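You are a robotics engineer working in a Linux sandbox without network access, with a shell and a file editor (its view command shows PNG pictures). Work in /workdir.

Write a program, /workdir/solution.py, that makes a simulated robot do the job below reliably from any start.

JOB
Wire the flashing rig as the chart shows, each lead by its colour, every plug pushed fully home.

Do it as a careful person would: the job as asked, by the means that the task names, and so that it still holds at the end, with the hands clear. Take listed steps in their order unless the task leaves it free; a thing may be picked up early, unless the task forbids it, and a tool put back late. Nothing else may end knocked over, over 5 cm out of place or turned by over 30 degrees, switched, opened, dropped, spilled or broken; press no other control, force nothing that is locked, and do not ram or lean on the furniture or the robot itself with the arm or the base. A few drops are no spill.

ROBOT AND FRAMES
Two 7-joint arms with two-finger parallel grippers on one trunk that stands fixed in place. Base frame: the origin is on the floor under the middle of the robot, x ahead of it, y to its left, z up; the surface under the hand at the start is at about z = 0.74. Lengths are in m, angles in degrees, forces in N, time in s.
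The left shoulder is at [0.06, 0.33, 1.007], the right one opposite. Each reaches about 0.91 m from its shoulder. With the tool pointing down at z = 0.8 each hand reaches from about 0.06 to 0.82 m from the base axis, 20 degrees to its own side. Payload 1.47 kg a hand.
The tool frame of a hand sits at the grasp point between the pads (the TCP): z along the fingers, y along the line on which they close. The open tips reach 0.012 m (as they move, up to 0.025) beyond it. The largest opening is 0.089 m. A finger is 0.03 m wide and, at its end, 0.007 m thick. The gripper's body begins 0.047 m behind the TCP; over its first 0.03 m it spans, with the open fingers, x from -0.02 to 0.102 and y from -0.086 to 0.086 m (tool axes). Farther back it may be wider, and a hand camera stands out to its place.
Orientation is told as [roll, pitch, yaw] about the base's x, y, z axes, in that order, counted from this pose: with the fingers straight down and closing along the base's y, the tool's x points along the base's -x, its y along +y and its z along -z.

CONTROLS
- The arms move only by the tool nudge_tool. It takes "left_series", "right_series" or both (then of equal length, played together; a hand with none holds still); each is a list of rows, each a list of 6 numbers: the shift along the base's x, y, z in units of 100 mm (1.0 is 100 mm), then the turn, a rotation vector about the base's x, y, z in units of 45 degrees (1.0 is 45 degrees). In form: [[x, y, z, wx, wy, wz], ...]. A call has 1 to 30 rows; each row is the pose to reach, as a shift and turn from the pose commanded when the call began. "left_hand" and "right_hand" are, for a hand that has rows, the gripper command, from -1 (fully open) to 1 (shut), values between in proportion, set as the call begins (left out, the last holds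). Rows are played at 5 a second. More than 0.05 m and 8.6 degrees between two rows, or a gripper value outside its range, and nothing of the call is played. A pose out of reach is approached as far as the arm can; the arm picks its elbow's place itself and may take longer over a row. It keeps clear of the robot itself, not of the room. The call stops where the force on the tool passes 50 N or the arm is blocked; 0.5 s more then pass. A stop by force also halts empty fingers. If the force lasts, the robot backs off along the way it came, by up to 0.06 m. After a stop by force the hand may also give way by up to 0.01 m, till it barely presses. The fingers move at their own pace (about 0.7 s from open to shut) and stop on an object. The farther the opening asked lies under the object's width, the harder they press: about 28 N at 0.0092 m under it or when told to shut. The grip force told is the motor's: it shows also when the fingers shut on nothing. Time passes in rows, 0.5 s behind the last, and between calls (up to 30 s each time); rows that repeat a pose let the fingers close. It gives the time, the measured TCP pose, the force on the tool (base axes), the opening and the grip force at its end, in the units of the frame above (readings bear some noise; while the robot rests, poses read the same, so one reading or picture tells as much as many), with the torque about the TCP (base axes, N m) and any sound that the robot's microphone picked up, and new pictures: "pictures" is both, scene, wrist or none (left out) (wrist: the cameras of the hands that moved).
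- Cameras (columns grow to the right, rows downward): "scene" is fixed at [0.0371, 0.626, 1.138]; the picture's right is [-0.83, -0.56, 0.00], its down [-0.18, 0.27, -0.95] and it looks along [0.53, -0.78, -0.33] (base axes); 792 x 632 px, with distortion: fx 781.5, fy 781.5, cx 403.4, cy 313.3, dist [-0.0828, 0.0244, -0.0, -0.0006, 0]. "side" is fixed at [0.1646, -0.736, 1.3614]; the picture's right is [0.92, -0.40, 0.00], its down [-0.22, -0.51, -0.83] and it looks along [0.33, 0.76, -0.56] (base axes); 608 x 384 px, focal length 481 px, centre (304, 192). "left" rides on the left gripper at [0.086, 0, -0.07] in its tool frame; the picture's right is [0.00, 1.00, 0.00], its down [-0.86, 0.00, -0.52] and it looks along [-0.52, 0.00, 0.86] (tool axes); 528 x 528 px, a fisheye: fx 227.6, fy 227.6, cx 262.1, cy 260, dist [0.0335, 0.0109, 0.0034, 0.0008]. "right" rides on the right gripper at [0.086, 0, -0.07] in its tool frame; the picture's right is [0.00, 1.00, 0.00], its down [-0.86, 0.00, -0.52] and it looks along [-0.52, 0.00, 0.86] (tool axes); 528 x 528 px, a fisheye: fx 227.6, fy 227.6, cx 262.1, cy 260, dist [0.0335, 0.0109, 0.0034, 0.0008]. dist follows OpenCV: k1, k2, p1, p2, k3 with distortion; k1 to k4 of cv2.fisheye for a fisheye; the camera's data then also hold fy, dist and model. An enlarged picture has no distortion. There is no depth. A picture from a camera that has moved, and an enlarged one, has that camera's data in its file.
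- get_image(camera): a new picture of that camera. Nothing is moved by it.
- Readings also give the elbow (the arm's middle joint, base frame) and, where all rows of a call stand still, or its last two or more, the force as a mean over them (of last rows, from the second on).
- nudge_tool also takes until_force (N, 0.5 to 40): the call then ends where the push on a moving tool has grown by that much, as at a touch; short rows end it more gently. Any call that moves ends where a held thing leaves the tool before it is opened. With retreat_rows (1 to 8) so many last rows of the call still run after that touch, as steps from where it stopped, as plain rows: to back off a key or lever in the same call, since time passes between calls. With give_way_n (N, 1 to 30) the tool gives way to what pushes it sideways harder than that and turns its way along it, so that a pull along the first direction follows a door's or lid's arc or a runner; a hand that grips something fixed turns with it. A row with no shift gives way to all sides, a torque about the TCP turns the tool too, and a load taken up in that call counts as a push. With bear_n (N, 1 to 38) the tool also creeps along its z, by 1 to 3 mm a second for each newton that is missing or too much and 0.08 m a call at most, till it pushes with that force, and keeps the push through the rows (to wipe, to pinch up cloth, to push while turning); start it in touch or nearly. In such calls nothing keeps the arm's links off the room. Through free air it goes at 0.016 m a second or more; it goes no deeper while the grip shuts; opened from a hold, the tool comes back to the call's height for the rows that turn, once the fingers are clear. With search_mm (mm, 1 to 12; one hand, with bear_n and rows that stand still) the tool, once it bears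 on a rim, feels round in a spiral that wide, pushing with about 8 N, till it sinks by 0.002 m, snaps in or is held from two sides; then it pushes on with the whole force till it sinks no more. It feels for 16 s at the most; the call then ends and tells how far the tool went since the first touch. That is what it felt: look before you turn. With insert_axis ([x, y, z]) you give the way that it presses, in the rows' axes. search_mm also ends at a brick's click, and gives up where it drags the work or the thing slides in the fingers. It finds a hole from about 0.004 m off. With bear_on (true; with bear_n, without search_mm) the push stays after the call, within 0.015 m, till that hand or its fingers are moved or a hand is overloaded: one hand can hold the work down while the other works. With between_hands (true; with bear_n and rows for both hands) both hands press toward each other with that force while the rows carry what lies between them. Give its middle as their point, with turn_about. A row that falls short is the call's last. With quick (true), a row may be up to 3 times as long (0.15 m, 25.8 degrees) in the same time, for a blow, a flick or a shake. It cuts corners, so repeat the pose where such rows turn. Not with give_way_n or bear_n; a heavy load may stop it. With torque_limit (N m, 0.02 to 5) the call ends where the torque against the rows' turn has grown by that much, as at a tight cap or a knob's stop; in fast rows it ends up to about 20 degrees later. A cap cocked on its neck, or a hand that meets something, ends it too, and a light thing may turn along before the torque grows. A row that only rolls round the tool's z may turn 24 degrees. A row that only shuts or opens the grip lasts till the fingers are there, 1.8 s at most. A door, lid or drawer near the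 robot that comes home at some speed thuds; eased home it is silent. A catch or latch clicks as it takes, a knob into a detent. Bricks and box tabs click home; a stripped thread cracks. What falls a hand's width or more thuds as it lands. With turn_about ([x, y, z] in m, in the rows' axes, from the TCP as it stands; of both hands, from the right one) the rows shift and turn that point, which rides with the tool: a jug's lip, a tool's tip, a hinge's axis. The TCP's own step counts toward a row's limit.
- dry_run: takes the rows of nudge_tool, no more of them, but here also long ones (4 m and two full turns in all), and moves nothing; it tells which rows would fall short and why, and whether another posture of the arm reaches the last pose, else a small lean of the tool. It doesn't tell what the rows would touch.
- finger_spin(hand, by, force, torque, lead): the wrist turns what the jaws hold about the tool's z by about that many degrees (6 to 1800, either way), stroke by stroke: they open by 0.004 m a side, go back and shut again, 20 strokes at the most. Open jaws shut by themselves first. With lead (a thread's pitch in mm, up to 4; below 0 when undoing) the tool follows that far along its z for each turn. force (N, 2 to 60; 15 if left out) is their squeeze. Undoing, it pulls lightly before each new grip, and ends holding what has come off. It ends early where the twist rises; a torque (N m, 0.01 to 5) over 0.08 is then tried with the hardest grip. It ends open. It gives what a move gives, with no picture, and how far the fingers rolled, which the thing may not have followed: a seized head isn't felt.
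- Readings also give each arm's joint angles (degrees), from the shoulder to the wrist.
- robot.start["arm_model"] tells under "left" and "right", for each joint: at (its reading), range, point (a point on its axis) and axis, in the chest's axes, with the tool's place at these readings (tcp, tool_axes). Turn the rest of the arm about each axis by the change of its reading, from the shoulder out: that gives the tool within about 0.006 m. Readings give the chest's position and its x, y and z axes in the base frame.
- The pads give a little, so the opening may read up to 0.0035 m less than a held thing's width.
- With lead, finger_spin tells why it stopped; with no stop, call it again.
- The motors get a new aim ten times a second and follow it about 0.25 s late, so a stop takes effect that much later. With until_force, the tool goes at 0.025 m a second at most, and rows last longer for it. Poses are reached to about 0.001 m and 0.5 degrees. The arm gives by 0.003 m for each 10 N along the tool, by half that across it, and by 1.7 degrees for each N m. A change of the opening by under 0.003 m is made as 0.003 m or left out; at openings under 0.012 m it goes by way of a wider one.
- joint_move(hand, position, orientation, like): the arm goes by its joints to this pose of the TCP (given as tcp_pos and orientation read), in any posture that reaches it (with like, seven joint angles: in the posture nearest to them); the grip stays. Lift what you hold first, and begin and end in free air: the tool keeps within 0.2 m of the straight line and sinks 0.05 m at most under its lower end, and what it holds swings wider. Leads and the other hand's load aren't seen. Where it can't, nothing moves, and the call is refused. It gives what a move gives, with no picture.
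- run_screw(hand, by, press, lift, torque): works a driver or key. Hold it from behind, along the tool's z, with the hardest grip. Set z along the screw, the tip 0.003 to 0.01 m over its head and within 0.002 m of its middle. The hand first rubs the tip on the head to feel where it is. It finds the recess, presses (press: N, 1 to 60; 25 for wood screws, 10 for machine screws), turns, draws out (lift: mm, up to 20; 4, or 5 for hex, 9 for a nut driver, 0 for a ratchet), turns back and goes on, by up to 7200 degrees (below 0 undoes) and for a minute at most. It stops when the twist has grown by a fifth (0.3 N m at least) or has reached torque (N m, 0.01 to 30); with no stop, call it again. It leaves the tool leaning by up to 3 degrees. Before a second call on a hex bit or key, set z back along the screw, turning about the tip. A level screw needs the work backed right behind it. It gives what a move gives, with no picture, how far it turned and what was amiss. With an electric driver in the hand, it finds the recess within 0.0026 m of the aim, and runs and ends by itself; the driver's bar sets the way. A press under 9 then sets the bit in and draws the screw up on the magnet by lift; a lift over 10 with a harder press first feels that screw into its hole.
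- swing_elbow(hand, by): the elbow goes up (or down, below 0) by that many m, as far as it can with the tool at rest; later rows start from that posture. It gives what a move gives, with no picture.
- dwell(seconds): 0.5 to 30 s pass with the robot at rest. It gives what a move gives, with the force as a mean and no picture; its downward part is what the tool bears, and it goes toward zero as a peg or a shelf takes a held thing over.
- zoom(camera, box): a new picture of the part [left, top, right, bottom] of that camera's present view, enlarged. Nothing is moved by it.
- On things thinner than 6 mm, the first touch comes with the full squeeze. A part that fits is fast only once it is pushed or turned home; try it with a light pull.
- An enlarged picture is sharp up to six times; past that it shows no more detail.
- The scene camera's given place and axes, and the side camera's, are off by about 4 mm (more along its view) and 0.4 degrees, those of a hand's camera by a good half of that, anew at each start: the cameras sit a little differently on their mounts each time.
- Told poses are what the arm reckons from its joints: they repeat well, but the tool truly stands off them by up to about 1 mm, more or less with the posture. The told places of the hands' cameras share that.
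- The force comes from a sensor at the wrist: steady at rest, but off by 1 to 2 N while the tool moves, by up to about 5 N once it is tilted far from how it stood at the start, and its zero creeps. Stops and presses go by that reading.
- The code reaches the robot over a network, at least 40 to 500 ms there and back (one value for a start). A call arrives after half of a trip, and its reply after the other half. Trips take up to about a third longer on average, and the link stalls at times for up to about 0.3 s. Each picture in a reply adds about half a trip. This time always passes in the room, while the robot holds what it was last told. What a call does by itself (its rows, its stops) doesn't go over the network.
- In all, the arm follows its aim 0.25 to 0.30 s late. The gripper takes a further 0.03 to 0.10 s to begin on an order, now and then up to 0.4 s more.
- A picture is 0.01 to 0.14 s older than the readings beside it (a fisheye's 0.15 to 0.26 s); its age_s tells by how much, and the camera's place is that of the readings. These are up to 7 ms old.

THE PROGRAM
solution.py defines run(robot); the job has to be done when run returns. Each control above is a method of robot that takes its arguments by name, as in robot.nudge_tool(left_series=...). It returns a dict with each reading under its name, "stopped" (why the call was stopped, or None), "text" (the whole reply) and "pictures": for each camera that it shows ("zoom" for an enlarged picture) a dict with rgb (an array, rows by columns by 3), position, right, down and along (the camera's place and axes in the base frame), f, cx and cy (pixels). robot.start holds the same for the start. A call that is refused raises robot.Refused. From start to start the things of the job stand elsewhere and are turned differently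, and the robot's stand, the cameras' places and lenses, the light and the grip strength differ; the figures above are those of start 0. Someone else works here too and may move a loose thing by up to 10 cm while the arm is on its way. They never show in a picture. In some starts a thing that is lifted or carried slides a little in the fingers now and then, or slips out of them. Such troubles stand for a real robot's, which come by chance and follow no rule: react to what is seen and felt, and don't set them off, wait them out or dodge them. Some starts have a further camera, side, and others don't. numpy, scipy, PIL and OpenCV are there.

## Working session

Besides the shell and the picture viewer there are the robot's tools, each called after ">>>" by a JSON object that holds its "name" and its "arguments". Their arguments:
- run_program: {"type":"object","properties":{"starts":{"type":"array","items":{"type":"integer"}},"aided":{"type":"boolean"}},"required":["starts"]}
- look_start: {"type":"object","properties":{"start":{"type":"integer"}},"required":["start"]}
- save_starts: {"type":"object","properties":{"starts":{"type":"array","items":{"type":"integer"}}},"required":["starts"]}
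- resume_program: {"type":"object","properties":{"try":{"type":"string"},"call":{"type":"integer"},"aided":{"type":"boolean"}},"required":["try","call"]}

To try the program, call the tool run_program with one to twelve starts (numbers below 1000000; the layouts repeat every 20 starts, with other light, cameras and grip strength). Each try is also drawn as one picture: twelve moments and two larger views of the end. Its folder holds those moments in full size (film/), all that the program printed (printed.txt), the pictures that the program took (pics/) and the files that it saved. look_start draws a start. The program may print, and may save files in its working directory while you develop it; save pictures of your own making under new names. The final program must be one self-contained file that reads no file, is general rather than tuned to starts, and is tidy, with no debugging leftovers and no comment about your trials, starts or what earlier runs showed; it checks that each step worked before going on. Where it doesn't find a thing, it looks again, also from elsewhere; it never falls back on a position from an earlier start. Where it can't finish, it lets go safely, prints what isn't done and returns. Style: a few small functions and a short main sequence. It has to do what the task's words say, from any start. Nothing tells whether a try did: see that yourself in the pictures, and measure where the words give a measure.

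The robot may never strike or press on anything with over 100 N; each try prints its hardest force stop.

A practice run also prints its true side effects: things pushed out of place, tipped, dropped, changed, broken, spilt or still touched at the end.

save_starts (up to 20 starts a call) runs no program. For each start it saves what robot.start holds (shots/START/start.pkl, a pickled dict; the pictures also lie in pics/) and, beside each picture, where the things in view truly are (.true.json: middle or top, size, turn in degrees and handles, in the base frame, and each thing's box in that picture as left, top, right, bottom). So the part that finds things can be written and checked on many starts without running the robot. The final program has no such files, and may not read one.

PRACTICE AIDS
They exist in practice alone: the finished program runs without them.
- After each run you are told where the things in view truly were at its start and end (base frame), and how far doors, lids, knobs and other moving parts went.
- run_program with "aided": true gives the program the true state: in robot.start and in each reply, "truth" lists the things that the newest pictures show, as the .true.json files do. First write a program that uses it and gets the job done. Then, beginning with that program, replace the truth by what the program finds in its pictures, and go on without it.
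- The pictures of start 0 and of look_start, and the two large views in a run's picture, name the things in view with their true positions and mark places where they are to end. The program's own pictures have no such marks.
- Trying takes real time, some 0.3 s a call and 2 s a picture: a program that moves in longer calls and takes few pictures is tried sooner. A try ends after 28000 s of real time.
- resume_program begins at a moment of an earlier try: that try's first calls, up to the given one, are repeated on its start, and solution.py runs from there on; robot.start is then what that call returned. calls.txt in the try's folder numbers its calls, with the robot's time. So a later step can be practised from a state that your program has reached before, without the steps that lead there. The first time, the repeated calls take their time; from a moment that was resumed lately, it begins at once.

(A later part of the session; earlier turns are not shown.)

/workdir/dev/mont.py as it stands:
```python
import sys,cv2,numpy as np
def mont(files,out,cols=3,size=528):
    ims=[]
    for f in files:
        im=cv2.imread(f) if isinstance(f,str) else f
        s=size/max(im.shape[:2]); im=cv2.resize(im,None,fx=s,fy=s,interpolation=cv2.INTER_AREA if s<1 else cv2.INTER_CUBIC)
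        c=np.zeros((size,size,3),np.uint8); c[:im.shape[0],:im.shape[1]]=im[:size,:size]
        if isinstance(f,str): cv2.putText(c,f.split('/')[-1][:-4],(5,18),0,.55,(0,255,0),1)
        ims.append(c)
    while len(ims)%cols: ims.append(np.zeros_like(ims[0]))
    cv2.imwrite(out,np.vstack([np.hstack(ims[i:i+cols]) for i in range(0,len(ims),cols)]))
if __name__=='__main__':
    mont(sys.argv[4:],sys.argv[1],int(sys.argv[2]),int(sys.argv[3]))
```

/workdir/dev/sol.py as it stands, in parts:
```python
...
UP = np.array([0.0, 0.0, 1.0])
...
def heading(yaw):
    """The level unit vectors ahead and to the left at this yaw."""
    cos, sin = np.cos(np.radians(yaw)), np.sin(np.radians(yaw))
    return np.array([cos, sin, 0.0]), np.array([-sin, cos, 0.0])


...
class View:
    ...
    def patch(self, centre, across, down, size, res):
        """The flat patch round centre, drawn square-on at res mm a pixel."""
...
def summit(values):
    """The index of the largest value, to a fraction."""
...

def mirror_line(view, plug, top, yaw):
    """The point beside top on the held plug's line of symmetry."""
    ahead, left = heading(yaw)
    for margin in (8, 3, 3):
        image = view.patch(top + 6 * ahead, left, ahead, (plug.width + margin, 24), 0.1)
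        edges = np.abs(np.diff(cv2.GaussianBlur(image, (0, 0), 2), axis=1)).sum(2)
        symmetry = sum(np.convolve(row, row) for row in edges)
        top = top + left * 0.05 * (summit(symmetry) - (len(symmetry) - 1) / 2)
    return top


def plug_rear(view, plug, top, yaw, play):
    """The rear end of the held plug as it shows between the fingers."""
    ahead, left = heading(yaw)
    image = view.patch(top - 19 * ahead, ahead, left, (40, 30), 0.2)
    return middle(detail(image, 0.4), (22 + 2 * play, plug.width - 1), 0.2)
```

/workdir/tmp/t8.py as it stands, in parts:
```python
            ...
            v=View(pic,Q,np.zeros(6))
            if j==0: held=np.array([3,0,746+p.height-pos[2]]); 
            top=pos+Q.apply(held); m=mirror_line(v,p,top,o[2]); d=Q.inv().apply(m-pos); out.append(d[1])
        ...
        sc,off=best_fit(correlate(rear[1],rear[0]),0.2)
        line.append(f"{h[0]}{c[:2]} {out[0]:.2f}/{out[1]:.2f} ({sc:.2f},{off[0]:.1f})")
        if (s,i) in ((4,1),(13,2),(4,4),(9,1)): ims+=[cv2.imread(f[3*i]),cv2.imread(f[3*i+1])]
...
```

View /workdir/tmp/m.png

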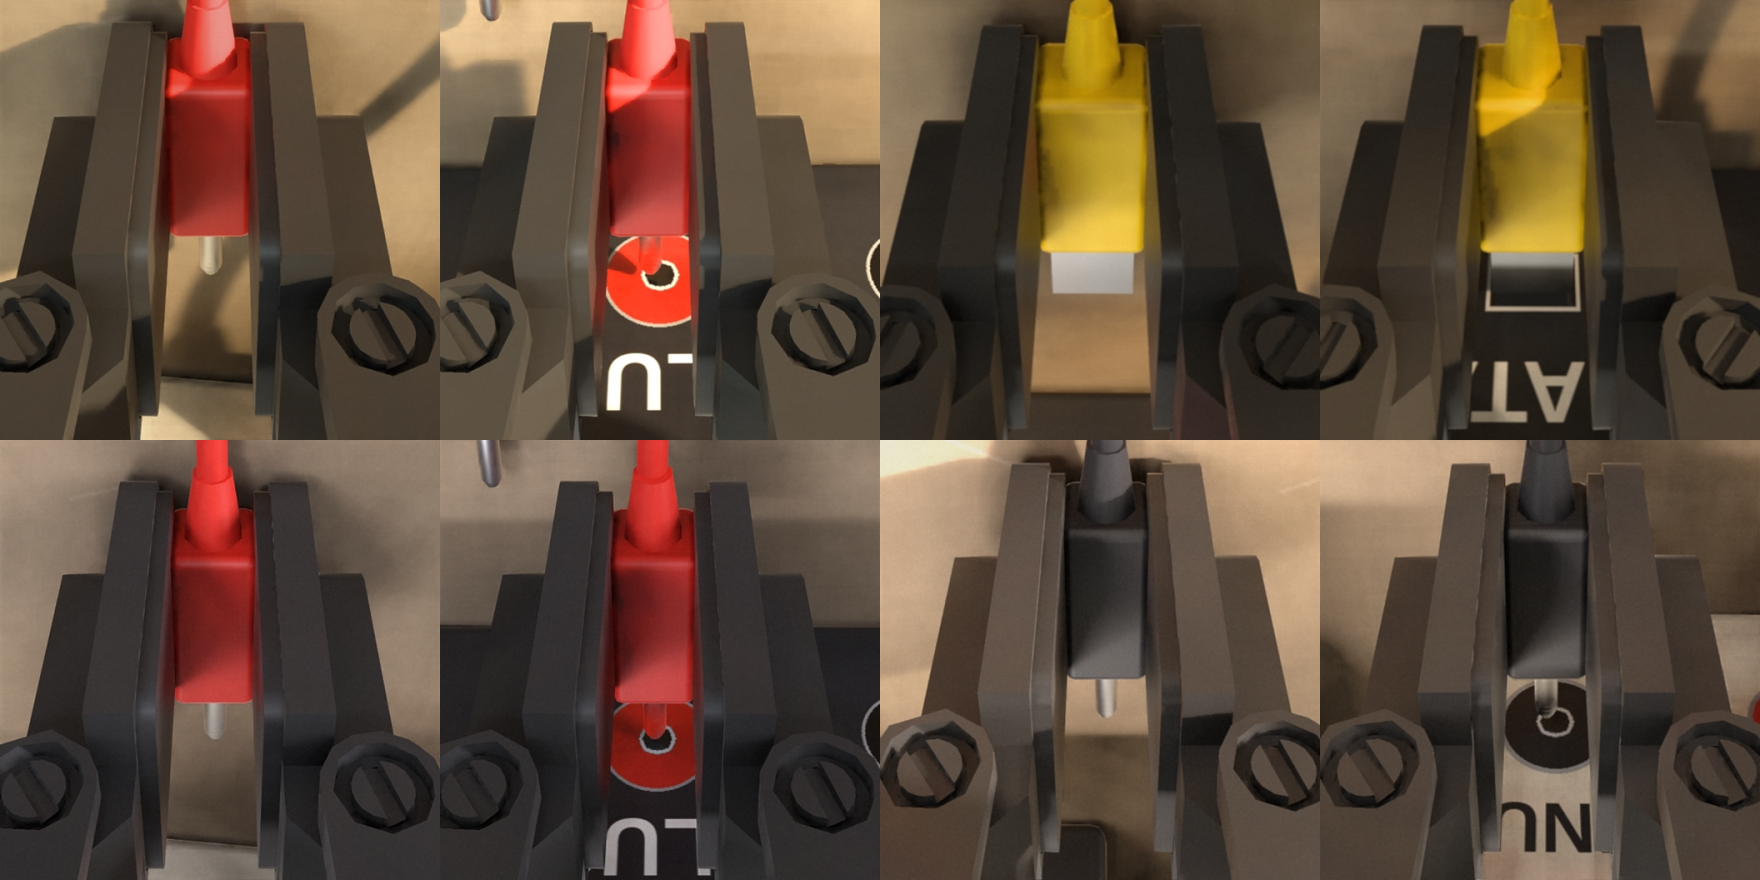

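```bash
cd /workdir; python3 - <<'E'
s=open('dev/sol.py').read()
s=s.replace('''        edges = np.abs(np.diff(cv2.GaussianBlur(image, (0, 0), 2), axis=1)).sum(2)
        symmetry = sum(np.convolve(row, row) for row in edges)
''','''        slopes = np.tanh(np.diff(cv2.GaussianBlur(image, (0, 0), 2), axis=1) / 0.03)
        symmetry = -sum(np.convolve(row, row) for row in np.vstack(cv2.split(slopes)))
''')
open('dev/sol.py','w').write(s)
E
python3 tmp/t8.py
```

```text
1 lre -0.42/-0.41 (0.83,0.0) lre -0.43/-0.42 (0.81,0.1) lbl -0.39/-0.40 (0.86,-0.0) rbl -0.51/-0.55 (0.74,-0.0) rye -0.53/-0.54 (0.91,-0.0) rye -0.53/-0.54 (0.85,-0.0) rwh -0.51/0.67 (0.94,-0.0) rwh -0.50/-0.58 (0.92,-0.1)
3 lre 1.54/1.51 (0.81,0.0) lre 1.49/1.50 (0.87,0.1) lbl 1.50/1.50 (0.78,0.0) lbl 1.56/1.49 (0.72,-0.1) lye 1.52/1.52 (0.88,-0.2) rye -1.69/-1.73 (0.78,-0.2) rwh -1.76/-1.53 (0.93,-0.3) rwh -0.56/-0.20 (0.94,0.0)
4 lre -1.58/-6.53 (0.91,0.0) lre -1.63/-1.58 (0.70,0.6) lbl -1.55/-1.56 (0.84,-0.0) rbl -1.12/-1.16 (0.68,-0.1) rye -1.16/-1.12 (0.67,-0.1) rye -1.14/-1.20 (0.89,-0.0) rwh -1.10/-1.07 (0.87,-0.0) rwh 0.63/0.22 (0.69,-0.2)
9 lre -0.97/-0.94 (0.73,0.0) lre -0.98/-0.96 (0.71,0.0) lbl -0.97/-0.98 (0.77,0.1) lbl -0.91/-0.98 (0.76,-0.1) lye -0.94/-0.97 (0.90,-0.1) lye -0.91/-0.94 (0.90,0.1) rwh -1.09/0.32 (0.92,-0.0) rwh -1.00/-0.75 (0.93,-0.0)
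13 lre 0.82/0.81 (0.62,-0.0) lre 0.78/0.79 (0.72,0.1) lbl 0.81/0.78 (0.64,-0.1) lbl 0.85/0.76 (0.64,-0.0) lye 0.78/0.71 (0.80,-0.0)
18 lre 3.16/3.16 (0.82,0.1) lre 3.22/3.14 (0.73,-0.0) lbl 3.17/3.17 (0.76,0.1) lbl 3.12/3.17 (0.67,0.1) lye 3.24/3.21 (0.85,-0.0) rye 0.54/0.52 (0.86,-0.1) rwh 0.61/0.64 (0.94,-0.0) rwh 0.60/0.60 (0.95,-0.0)
```

```bash
cd /workdir; python3 - <<'E'
import glob,sys; sys.path.insert(0,'dev')
from mont import mont
import cv2
f=lambda s,i: cv2.imread(sorted(glob.glob(f'runs/008_start{s}/pics/*_zoom.png'))[i])[:380,80:460]
mont([f(3,21),f(4,21),f(9,21),f(1,18)],'tmp/m.png',4,460)
E
```

```text
(no output)
```

View /workdir/tmp/m.png

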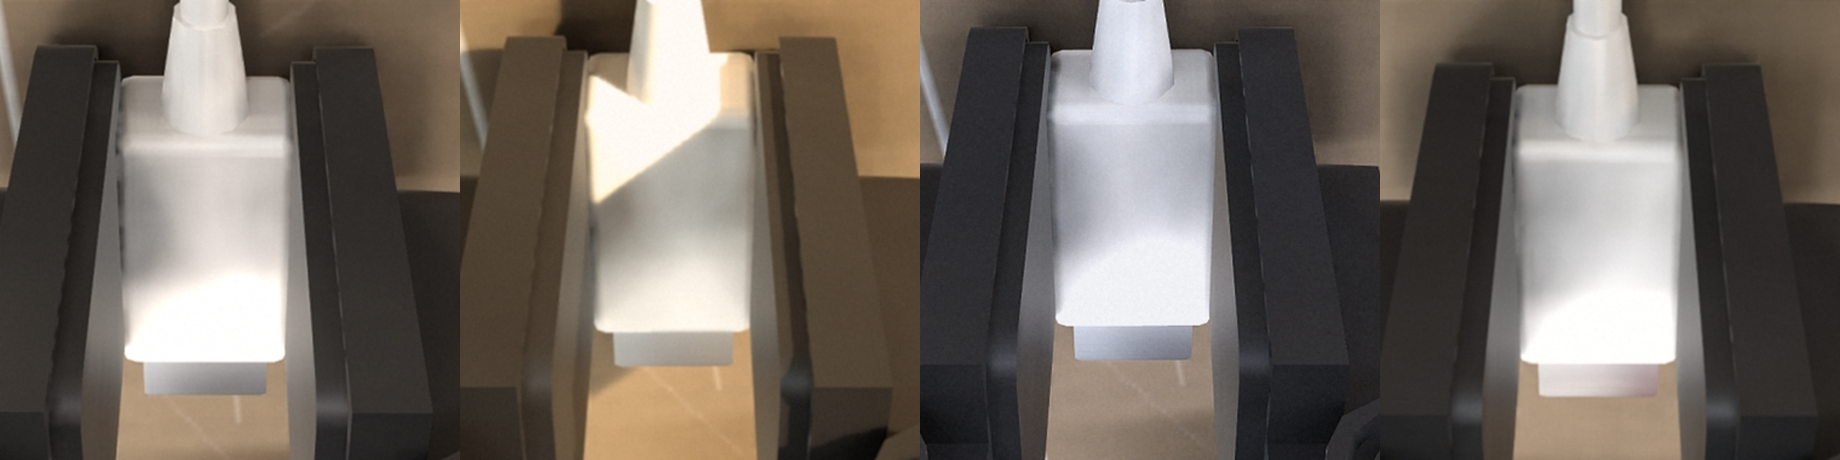

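```bash
cd /workdir; python3 - <<'E'
s=open('dev/sol.py').read()
a=s.index("def mirror_line"); b=s.index("def plug_rear")
s=s[:a]+'''def mirror_line(view, plug, top, yaw):
    """The point beside top that lies midway between the held plug's two side edges."""
    ahead, left = heading(yaw)
    image = view.patch(top + 3 * ahead, left, ahead, (plug.width + 8, 22), 0.1)
    slopes = np.tanh(np.diff(cv2.GaussianBlur(image, (0, 0), 2), axis=1) / 0.05)
    apart = 10 * plug.width - 2
    pairs = -np.sum(slopes[:, :-apart] * slopes[:, apart:], axis=(0, 2))
    return top + left * 0.1 * (summit(pairs) - (len(pairs) - 1) / 2)


'''+s[b:]
open('dev/sol.py','w').write(s)
E
python3 tmp/t8.py
```

```text
1 lre -0.93/-0.92 (0.81,0.0) lre -0.96/-0.95 (0.79,0.0) lbl -0.57/-0.90 (0.85,-0.0) rbl -0.49/-0.94 (0.74,-0.0) rye 0.42/0.40 (0.92,-0.0) rye 0.69/0.43 (0.88,-0.0) rwh 0.58/0.58 (0.96,-0.0) rwh 0.48/0.45 (0.93,-0.1)
3 lre 1.29/1.49 (0.81,0.0) lre 1.02/1.11 (0.86,0.1) lbl 1.16/1.83 (0.76,0.0) lbl 1.94/1.12 (0.69,-0.1) lye 0.86/0.96 (0.87,-0.2) rye -1.77/-1.79 (0.78,-0.2) rwh -1.81/-0.71 (0.93,-0.3) rwh -0.81/-0.85 (0.94,0.0)
4 lre -0.26/-0.30 (0.92,0.0) lre -1.95/-0.21 (0.70,0.6) lbl -0.19/-2.06 (0.85,-0.0) rbl -1.25/-1.52 (0.67,-0.1) rye -0.10/-1.20 (0.69,-0.1) rye -0.14/-0.28 (0.90,-0.0) rwh 0.11/0.04 (0.89,-0.0) rwh 0.12/0.02 (0.67,-0.2)
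9 lre -1.16/-1.16 (0.73,0.0) lre -1.42/-1.23 (0.70,0.1) lbl -1.21/-1.41 (0.77,0.1) lbl -0.91/-1.47 (0.76,-0.1) lye 0.19/0.24 (0.92,-0.1) lye 0.23/0.24 (0.91,0.1) rwh -0.05/0.10 (0.95,-0.0) rwh 0.07/0.16 (0.96,-0.0)
13 lre 0.75/0.18 (0.62,-0.0) lre 0.20/2.13 (0.71,0.1) lbl 0.85/0.98 (0.64,-0.1) lbl 1.01/0.21 (0.63,-0.0) lye 2.22/2.13 (0.82,-0.0)
18 lre 2.77/2.87 (0.79,0.1) lre 2.87/2.91 (0.72,-0.0) lbl 2.95/2.97 (0.74,0.1) lbl 2.94/2.87 (0.66,0.1) lye 2.63/2.75 (0.83,-0.0) rye 1.39/1.34 (0.88,-0.1) rwh 1.35/1.37 (0.95,-0.0) rwh 1.38/1.38 (0.96,-0.0)
```

```bash
cd /workdir; python3 - <<'E'
s=open('dev/sol.py').read()
a=s.index("def mirror_line"); b=s.index("def plug_rear")
s=s[:a]+'''def mirror_line(view, plug, top, yaw):
    """The point beside top that lies midway between the held plug's two side edges."""
    ahead, left = heading(yaw)
    image = view.patch(top + 3 * ahead, left, ahead, (plug.width + 8, 22), 0.1)
    slopes = np.tanh(np.diff(cv2.GaussianBlur(image, (0, 0), 1.5), axis=1) / 0.05)
    pairs = max((-np.sum(slopes[:, :-apart] * slopes[:, apart:], axis=(0, 2))
                 for apart in range(10 * plug.width - 14, 10 * plug.width + 4)), key=np.max)
    global APART; APART=slopes.shape[1]-len(pairs)-10*plug.width
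    return top + left * 0.1 * (summit(pairs) - (len(pairs) - 1) / 2)


'''+s[b:]
open('dev/sol.py','w').write(s)
E
sed -i 's/({sc:.2f},{off\[0\]:.1f})/({sys.modules[\x27sol\x27].APART})/' tmp/t8.py; python3 tmp/t8.py
```

```text
1 lre -0.47/-0.42 (-11) lre -0.45/-0.38 (-14) lbl -0.43/-0.38 (-13) rbl -0.52/-0.55 (-11) rye -0.43/-0.45 (-14) rye -0.45/-0.47 (-14) rwh -0.45/-0.30 (-14) rwh -0.45/-0.48 (-14)
3 lre 1.42/1.47 (-9) lre 1.52/1.46 (-8) lbl 1.44/1.44 (-10) lbl 1.46/1.45 (-10) lye 1.57/1.56 (-14) rye -1.69/-1.69 (-14) rwh -1.72/-1.56 (-13) rwh -1.61/-1.58 (-12)
4 lre -1.52/-1.45 (-11) lre -1.56/-0.24 (0) lbl -1.60/-1.55 (-13) rbl -1.17/-1.20 (-10) rye -0.22/-1.15 (-7) rye -1.06/-1.10 (-14) rwh -1.02/-0.99 (-14) rwh -0.94/-0.94 (-14)
9 lre -1.03/-0.92 (-12) lre -0.92/-0.87 (-13) lbl -0.97/-0.97 (-14) lbl -0.73/-1.02 (-12) lye -0.80/0.28 (-1) lye -0.82/-0.77 (-13) rwh -1.00/-1.13 (-10) rwh -0.96/-1.11 (-11)
13 lre 0.77/0.78 (-12) lre 0.75/0.70 (-11) lbl 0.78/0.70 (-12) lbl 1.16/0.71 (-13) lye 0.80/0.83 (-10)
18 lre 3.11/2.88 (-4) lre 2.87/2.92 (-3) lbl 3.15/3.13 (-8) lbl 3.17/2.86 (-2) lye 2.62/3.18 (-4) rye 0.55/0.57 (-10) rwh 0.63/0.66 (-13) rwh 0.62/0.63 (-14)
```

```bash
cd /workdir; python3 - <<'E'
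s=open('dev/sol.py').read()
a=s.index("def mirror_line"); b=s.index("def plug_rear")
s=s[:a]+'''import os
V=os.environ.get('V','both')
def mirror_line(view, plug, top, yaw):
    """The point beside top that lies midway between the held plug's two side edges."""
    ahead, left = heading(yaw)
    for it in range(3):
        sym=0
        W={'boot':[(-26,0,10,13)],'nose':[(14+plug.nose-2,plug.nose_size[1]/2,5,plug.nose_size[0]+3)]}; W['both']=W['boot']+W['nose']
        for x,z,l,w in W[V]:
            image = view.patch(top + x * ahead+UP*(z-plug.height/2), left, ahead, (20, l), 0.1)
            slopes = np.tanh(np.diff(cv2.GaussianBlur(image, (0, 0), 2), axis=1) / 0.05)
            slopes[:, np.abs(np.arange(199)-99)>5*w]=0
            sym = sym-sum(np.convolve(row, row) for row in np.vstack(cv2.split(slopes)))
        top = top + left * 0.05 * (summit(sym) - (len(sym) - 1) / 2)
    global APART; APART=''
    return top


'''+s[b:]
open('dev/sol.py','w').write(s)
E
sed -i 's/held=np.array(\[3,0,746/held=np.array([3,{1:-.4,3:1.5 if h=="left" else -1.7,4:-1.3,9:-1,13:.8,18:3.1 if h=="left" else .6}[s]+0.7*(-1)**i,746/' tmp/t8.py; for V in boot nose both; do echo $V; V=$V python3 tmp/t8.py; done
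```

```text
boot
1 lre 0.05/-0.35 () lre -0.38/-0.44 () lbl -0.32/-0.34 () rbl 0.63/-0.47 () rye -0.35/-0.51 () rye -0.61/-0.52 () rwh -0.53/-0.54 () rwh -0.57/-0.54 ()
3 lre 4.03/1.42 () lre 1.56/1.45 () lbl 1.36/1.37 () lbl 4.14/1.54 () lye 1.43/1.36 () rye -1.63/-1.66 () rwh -1.60/-1.62 () rwh -1.63/-1.64 ()
4 lre -1.00/-3.54 () lre -0.58/-3.53 () lbl -1.52/-0.38 () rbl -0.63/-1.12 () rye -1.14/-1.11 () rye -1.15/-1.10 () rwh -1.21/-1.16 () rwh -1.23/-1.17 ()
9 lre -0.94/-0.86 () lre -0.96/-0.95 () lbl -0.86/-1.03 () lbl 0.03/-0.95 () lye -0.81/-0.99 () lye -1.03/-1.14 () rwh -1.00/-1.00 () rwh -1.01/-1.06 ()
13 lre 0.61/0.61 () lre 1.58/-1.14 () lbl -2.38/0.63 () lbl 0.58/0.67 () lye 1.47/1.51 ()
18 lre 7.11/3.12 () lre 6.68/3.15 () lbl 4.19/3.06 () lbl 6.07/3.20 () lye 3.10/3.20 () rye 0.42/0.51 () rwh 0.50/0.48 () rwh 0.46/0.37 ()
nose
1 lre -0.34/-0.30 () lre -0.52/2.01 () lbl -2.63/-0.92 () rbl -0.65/-0.30 () rye -0.60/-0.70 () rye -0.61/-0.56 () rwh 0.50/-0.10 () rwh -5.25/-10.31 ()
3 lre 1.56/1.58 () lre 1.27/1.90 () lbl 1.84/1.25 () lbl 1.47/2.83 () lye 1.43/1.60 () rye -1.80/7.03 () rwh -0.84/7.62 () rwh -7.70/-7.98 ()
4 lre -0.89/-0.94 () lre -1.95/-0.05 () lbl -3.24/-0.16 () rbl -4.02/-3.98 () rye 10.10/5.47 () rye -11.67/-7.99 () rwh 11.52/5.65 () rwh -2.85/-2.28 ()
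9 lre -0.91/-0.73 () lre -1.05/-0.52 () lbl -1.70/1.36 () lbl -0.94/-2.76 () lye -0.07/-1.04 () lye -1.93/-1.75 () rwh 11.46/6.30 () rwh -2.59/-7.45 ()
13 lre 0.97/0.43 () lre -7.89/-10.46 () lbl 1.20/2.19 () lbl -5.99/-4.35 () lye 15.71/15.80 ()
18 lre 3.65/3.40 () lre 3.00/4.37 () lbl 1.97/3.00 () lbl -5.30/-4.41 () lye 16.98/10.03 () rye 0.40/0.93 () rwh 0.34/0.40 () rwh -4.12/-6.64 ()
both
1 lre 0.05/-0.33 () lre -0.39/-0.44 () lbl -0.32/-0.32 () rbl 0.36/-0.41 () rye -0.38/-0.57 () rye -0.61/-0.53 () rwh -0.53/-0.15 () rwh -0.56/-0.54 ()
3 lre 1.38/1.51 () lre 1.54/1.54 () lbl 1.88/1.34 () lbl 4.15/1.56 () lye 1.43/1.58 () rye -1.66/-1.73 () rwh -1.60/-1.64 () rwh -1.63/-1.69 ()
4 lre -0.99/-0.94 () lre -0.61/-3.53 () lbl -1.52/-0.18 () rbl -0.63/-1.63 () rye -1.14/-1.12 () rye -1.15/-1.38 () rwh -1.21/-1.15 () rwh -1.23/-1.17 ()
9 lre -0.93/-0.80 () lre -0.97/-0.85 () lbl -0.74/-1.02 () lbl -0.04/-0.94 () lye -0.87/-1.03 () lye -0.99/-0.68 () rwh -1.00/-0.96 () rwh -1.01/-0.88 ()
13 lre 0.61/0.51 () lre 1.58/1.46 () lbl -2.39/0.62 () lbl 0.58/-0.53 () lye 1.47/1.58 ()
18 lre 7.11/8.13 () lre 6.68/3.15 () lbl 4.20/3.05 () lbl 6.07/2.46 () lye 3.10/3.22 () rye 0.42/0.55 () rwh 0.49/0.48 () rwh 0.46/0.29 ()
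```

```bash
cd /workdir; python3 - <<'E'
s=open('dev/sol.py').read()
a=s.index("import os\nV="); b=s.index("def plug_rear")
s=s[:a]+'''import os
SAT,M0,L0,L1=eval(os.environ.get('V'))
def mirror_line(view, plug, top, yaw):
    """The point beside top that lies midway between the held plug's two side edges."""
    ahead, left = heading(yaw)
    for margin in (M0+2,M0):
        image = view.patch(top + (L0+L1)/2 * ahead, left, ahead, (plug.width + margin, L1-L0), 0.1)
        slopes = np.tanh(np.diff(cv2.GaussianBlur(image, (0, 0), 2), axis=1) / SAT)
        sym = -sum(np.convolve(row, row) for row in np.vstack(cv2.split(slopes)))
        top = top + left * 0.05 * (summit(sym) - (len(sym) - 1) / 2)
    global APART; APART=''
    return top


'''+s[b:]
open('dev/sol.py','w').write(s)
E
for V in 0.05,2,-34,18 0.15,2,-34,18 0.05,0.5,-34,18; do echo $V; V=$V python3 tmp/t8.py; done
```

```text
0.05,2,-34,18
1 lre -0.38/-0.37 () lre -0.40/-0.39 () lbl -0.38/-0.39 () rbl -0.51/-0.52 () rye -0.52/-0.53 () rye -0.53/-0.53 () rwh -0.51/-0.50 () rwh -0.53/-0.53 ()
3 lre 1.47/1.44 () lre 1.48/1.45 () lbl 1.45/1.43 () lbl 1.49/1.45 () lye 1.47/1.50 () rye -1.64/-1.65 () rwh -1.61/-1.59 () rwh -1.60/-1.60 ()
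4 lre -1.54/-1.53 () lre -1.57/-1.52 () lbl -1.52/-1.54 () rbl -1.11/-1.10 () rye -1.11/-1.09 () rye -1.11/-1.12 () rwh -1.12/-1.08 () rwh -1.13/-1.07 ()
9 lre -0.95/-0.92 () lre -0.96/-0.94 () lbl -0.95/-0.95 () lbl -0.91/-0.94 () lye -0.91/-0.93 () lye -0.94/-0.94 () rwh -1.03/-1.03 () rwh -1.02/-0.94 ()
13 lre 0.71/0.72 () lre 0.72/0.74 () lbl 0.74/0.72 () lbl 0.76/0.71 () lye 0.72/0.71 ()
18 lre 3.17/3.14 () lre 3.18/3.12 () lbl 3.15/3.14 () lbl 3.12/3.11 () lye 3.19/3.15 () rye 0.46/0.47 () rwh 0.46/0.49 () rwh 0.45/0.46 ()
0.15,2,-34,18
1 lre -0.38/-0.37 () lre -0.39/-0.39 () lbl -0.39/-0.39 () rbl -0.52/-0.52 () rye -0.53/-0.54 () rye -0.55/-0.54 () rwh -0.54/-0.54 () rwh -0.55/-0.54 ()
3 lre 1.46/1.44 () lre 1.48/1.45 () lbl 1.44/1.43 () lbl 1.49/1.45 () lye 1.46/1.48 () rye -1.65/-1.68 () rwh -1.60/-1.63 () rwh -1.60/-1.62 ()
4 lre -1.54/-1.54 () lre -1.56/-1.53 () lbl -1.53/-1.53 () rbl -1.12/-1.10 () rye -1.12/-1.09 () rye -1.12/-1.14 () rwh -1.13/-1.09 () rwh -1.15/-1.09 ()
9 lre -0.95/-0.93 () lre -0.96/-0.95 () lbl -0.96/-0.95 () lbl -0.92/-0.94 () lye -0.94/-0.95 () lye -0.96/-0.96 () rwh -1.04/-1.06 () rwh -1.05/-0.99 ()
13 lre 0.70/0.72 () lre 0.71/0.73 () lbl 0.72/0.72 () lbl 0.74/0.70 () lye 0.72/0.71 ()
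18 lre 3.17/3.15 () lre 3.17/3.13 () lbl 3.15/3.14 () lbl 3.12/3.10 () lye 3.17/3.14 () rye 0.45/0.45 () rwh 0.45/0.46 () rwh 0.44/0.44 ()
0.05,0.5,-34,18
1 lre -0.38/-0.37 () lre -0.40/-0.39 () lbl -0.38/-0.39 () rbl -0.51/-0.52 () rye -0.50/-0.52 () rye -0.52/-0.52 () rwh -0.49/-0.45 () rwh -0.52/-0.51 ()
3 lre 1.47/1.44 () lre 1.47/1.44 () lbl 1.44/1.43 () lbl 1.48/1.46 () lye 1.46/1.49 () rye -1.63/-1.64 () rwh -1.58/-1.54 () rwh -1.57/-1.53 ()
4 lre -1.53/-1.52 () lre -1.56/-1.51 () lbl -1.51/-1.53 () rbl -1.11/-1.10 () rye -1.10/-1.08 () rye -1.10/-1.11 () rwh -1.11/-1.07 () rwh -1.11/-1.05 ()
9 lre -0.94/-0.91 () lre -0.95/-0.93 () lbl -0.94/-0.95 () lbl -0.91/-0.93 () lye -0.90/-0.93 () lye -0.92/-0.93 () rwh -1.01/-0.98 () rwh -0.99/-0.85 ()
13 lre 0.71/0.72 () lre 0.72/0.75 () lbl 0.74/0.72 () lbl 0.74/0.71 () lye 0.75/0.73 ()
18 lre 3.17/3.14 () lre 3.17/3.13 () lbl 3.15/3.14 () lbl 3.12/3.11 () lye 3.18/3.14 () rye 0.46/0.47 () rwh 0.45/0.50 () rwh 0.44/0.46 ()
```

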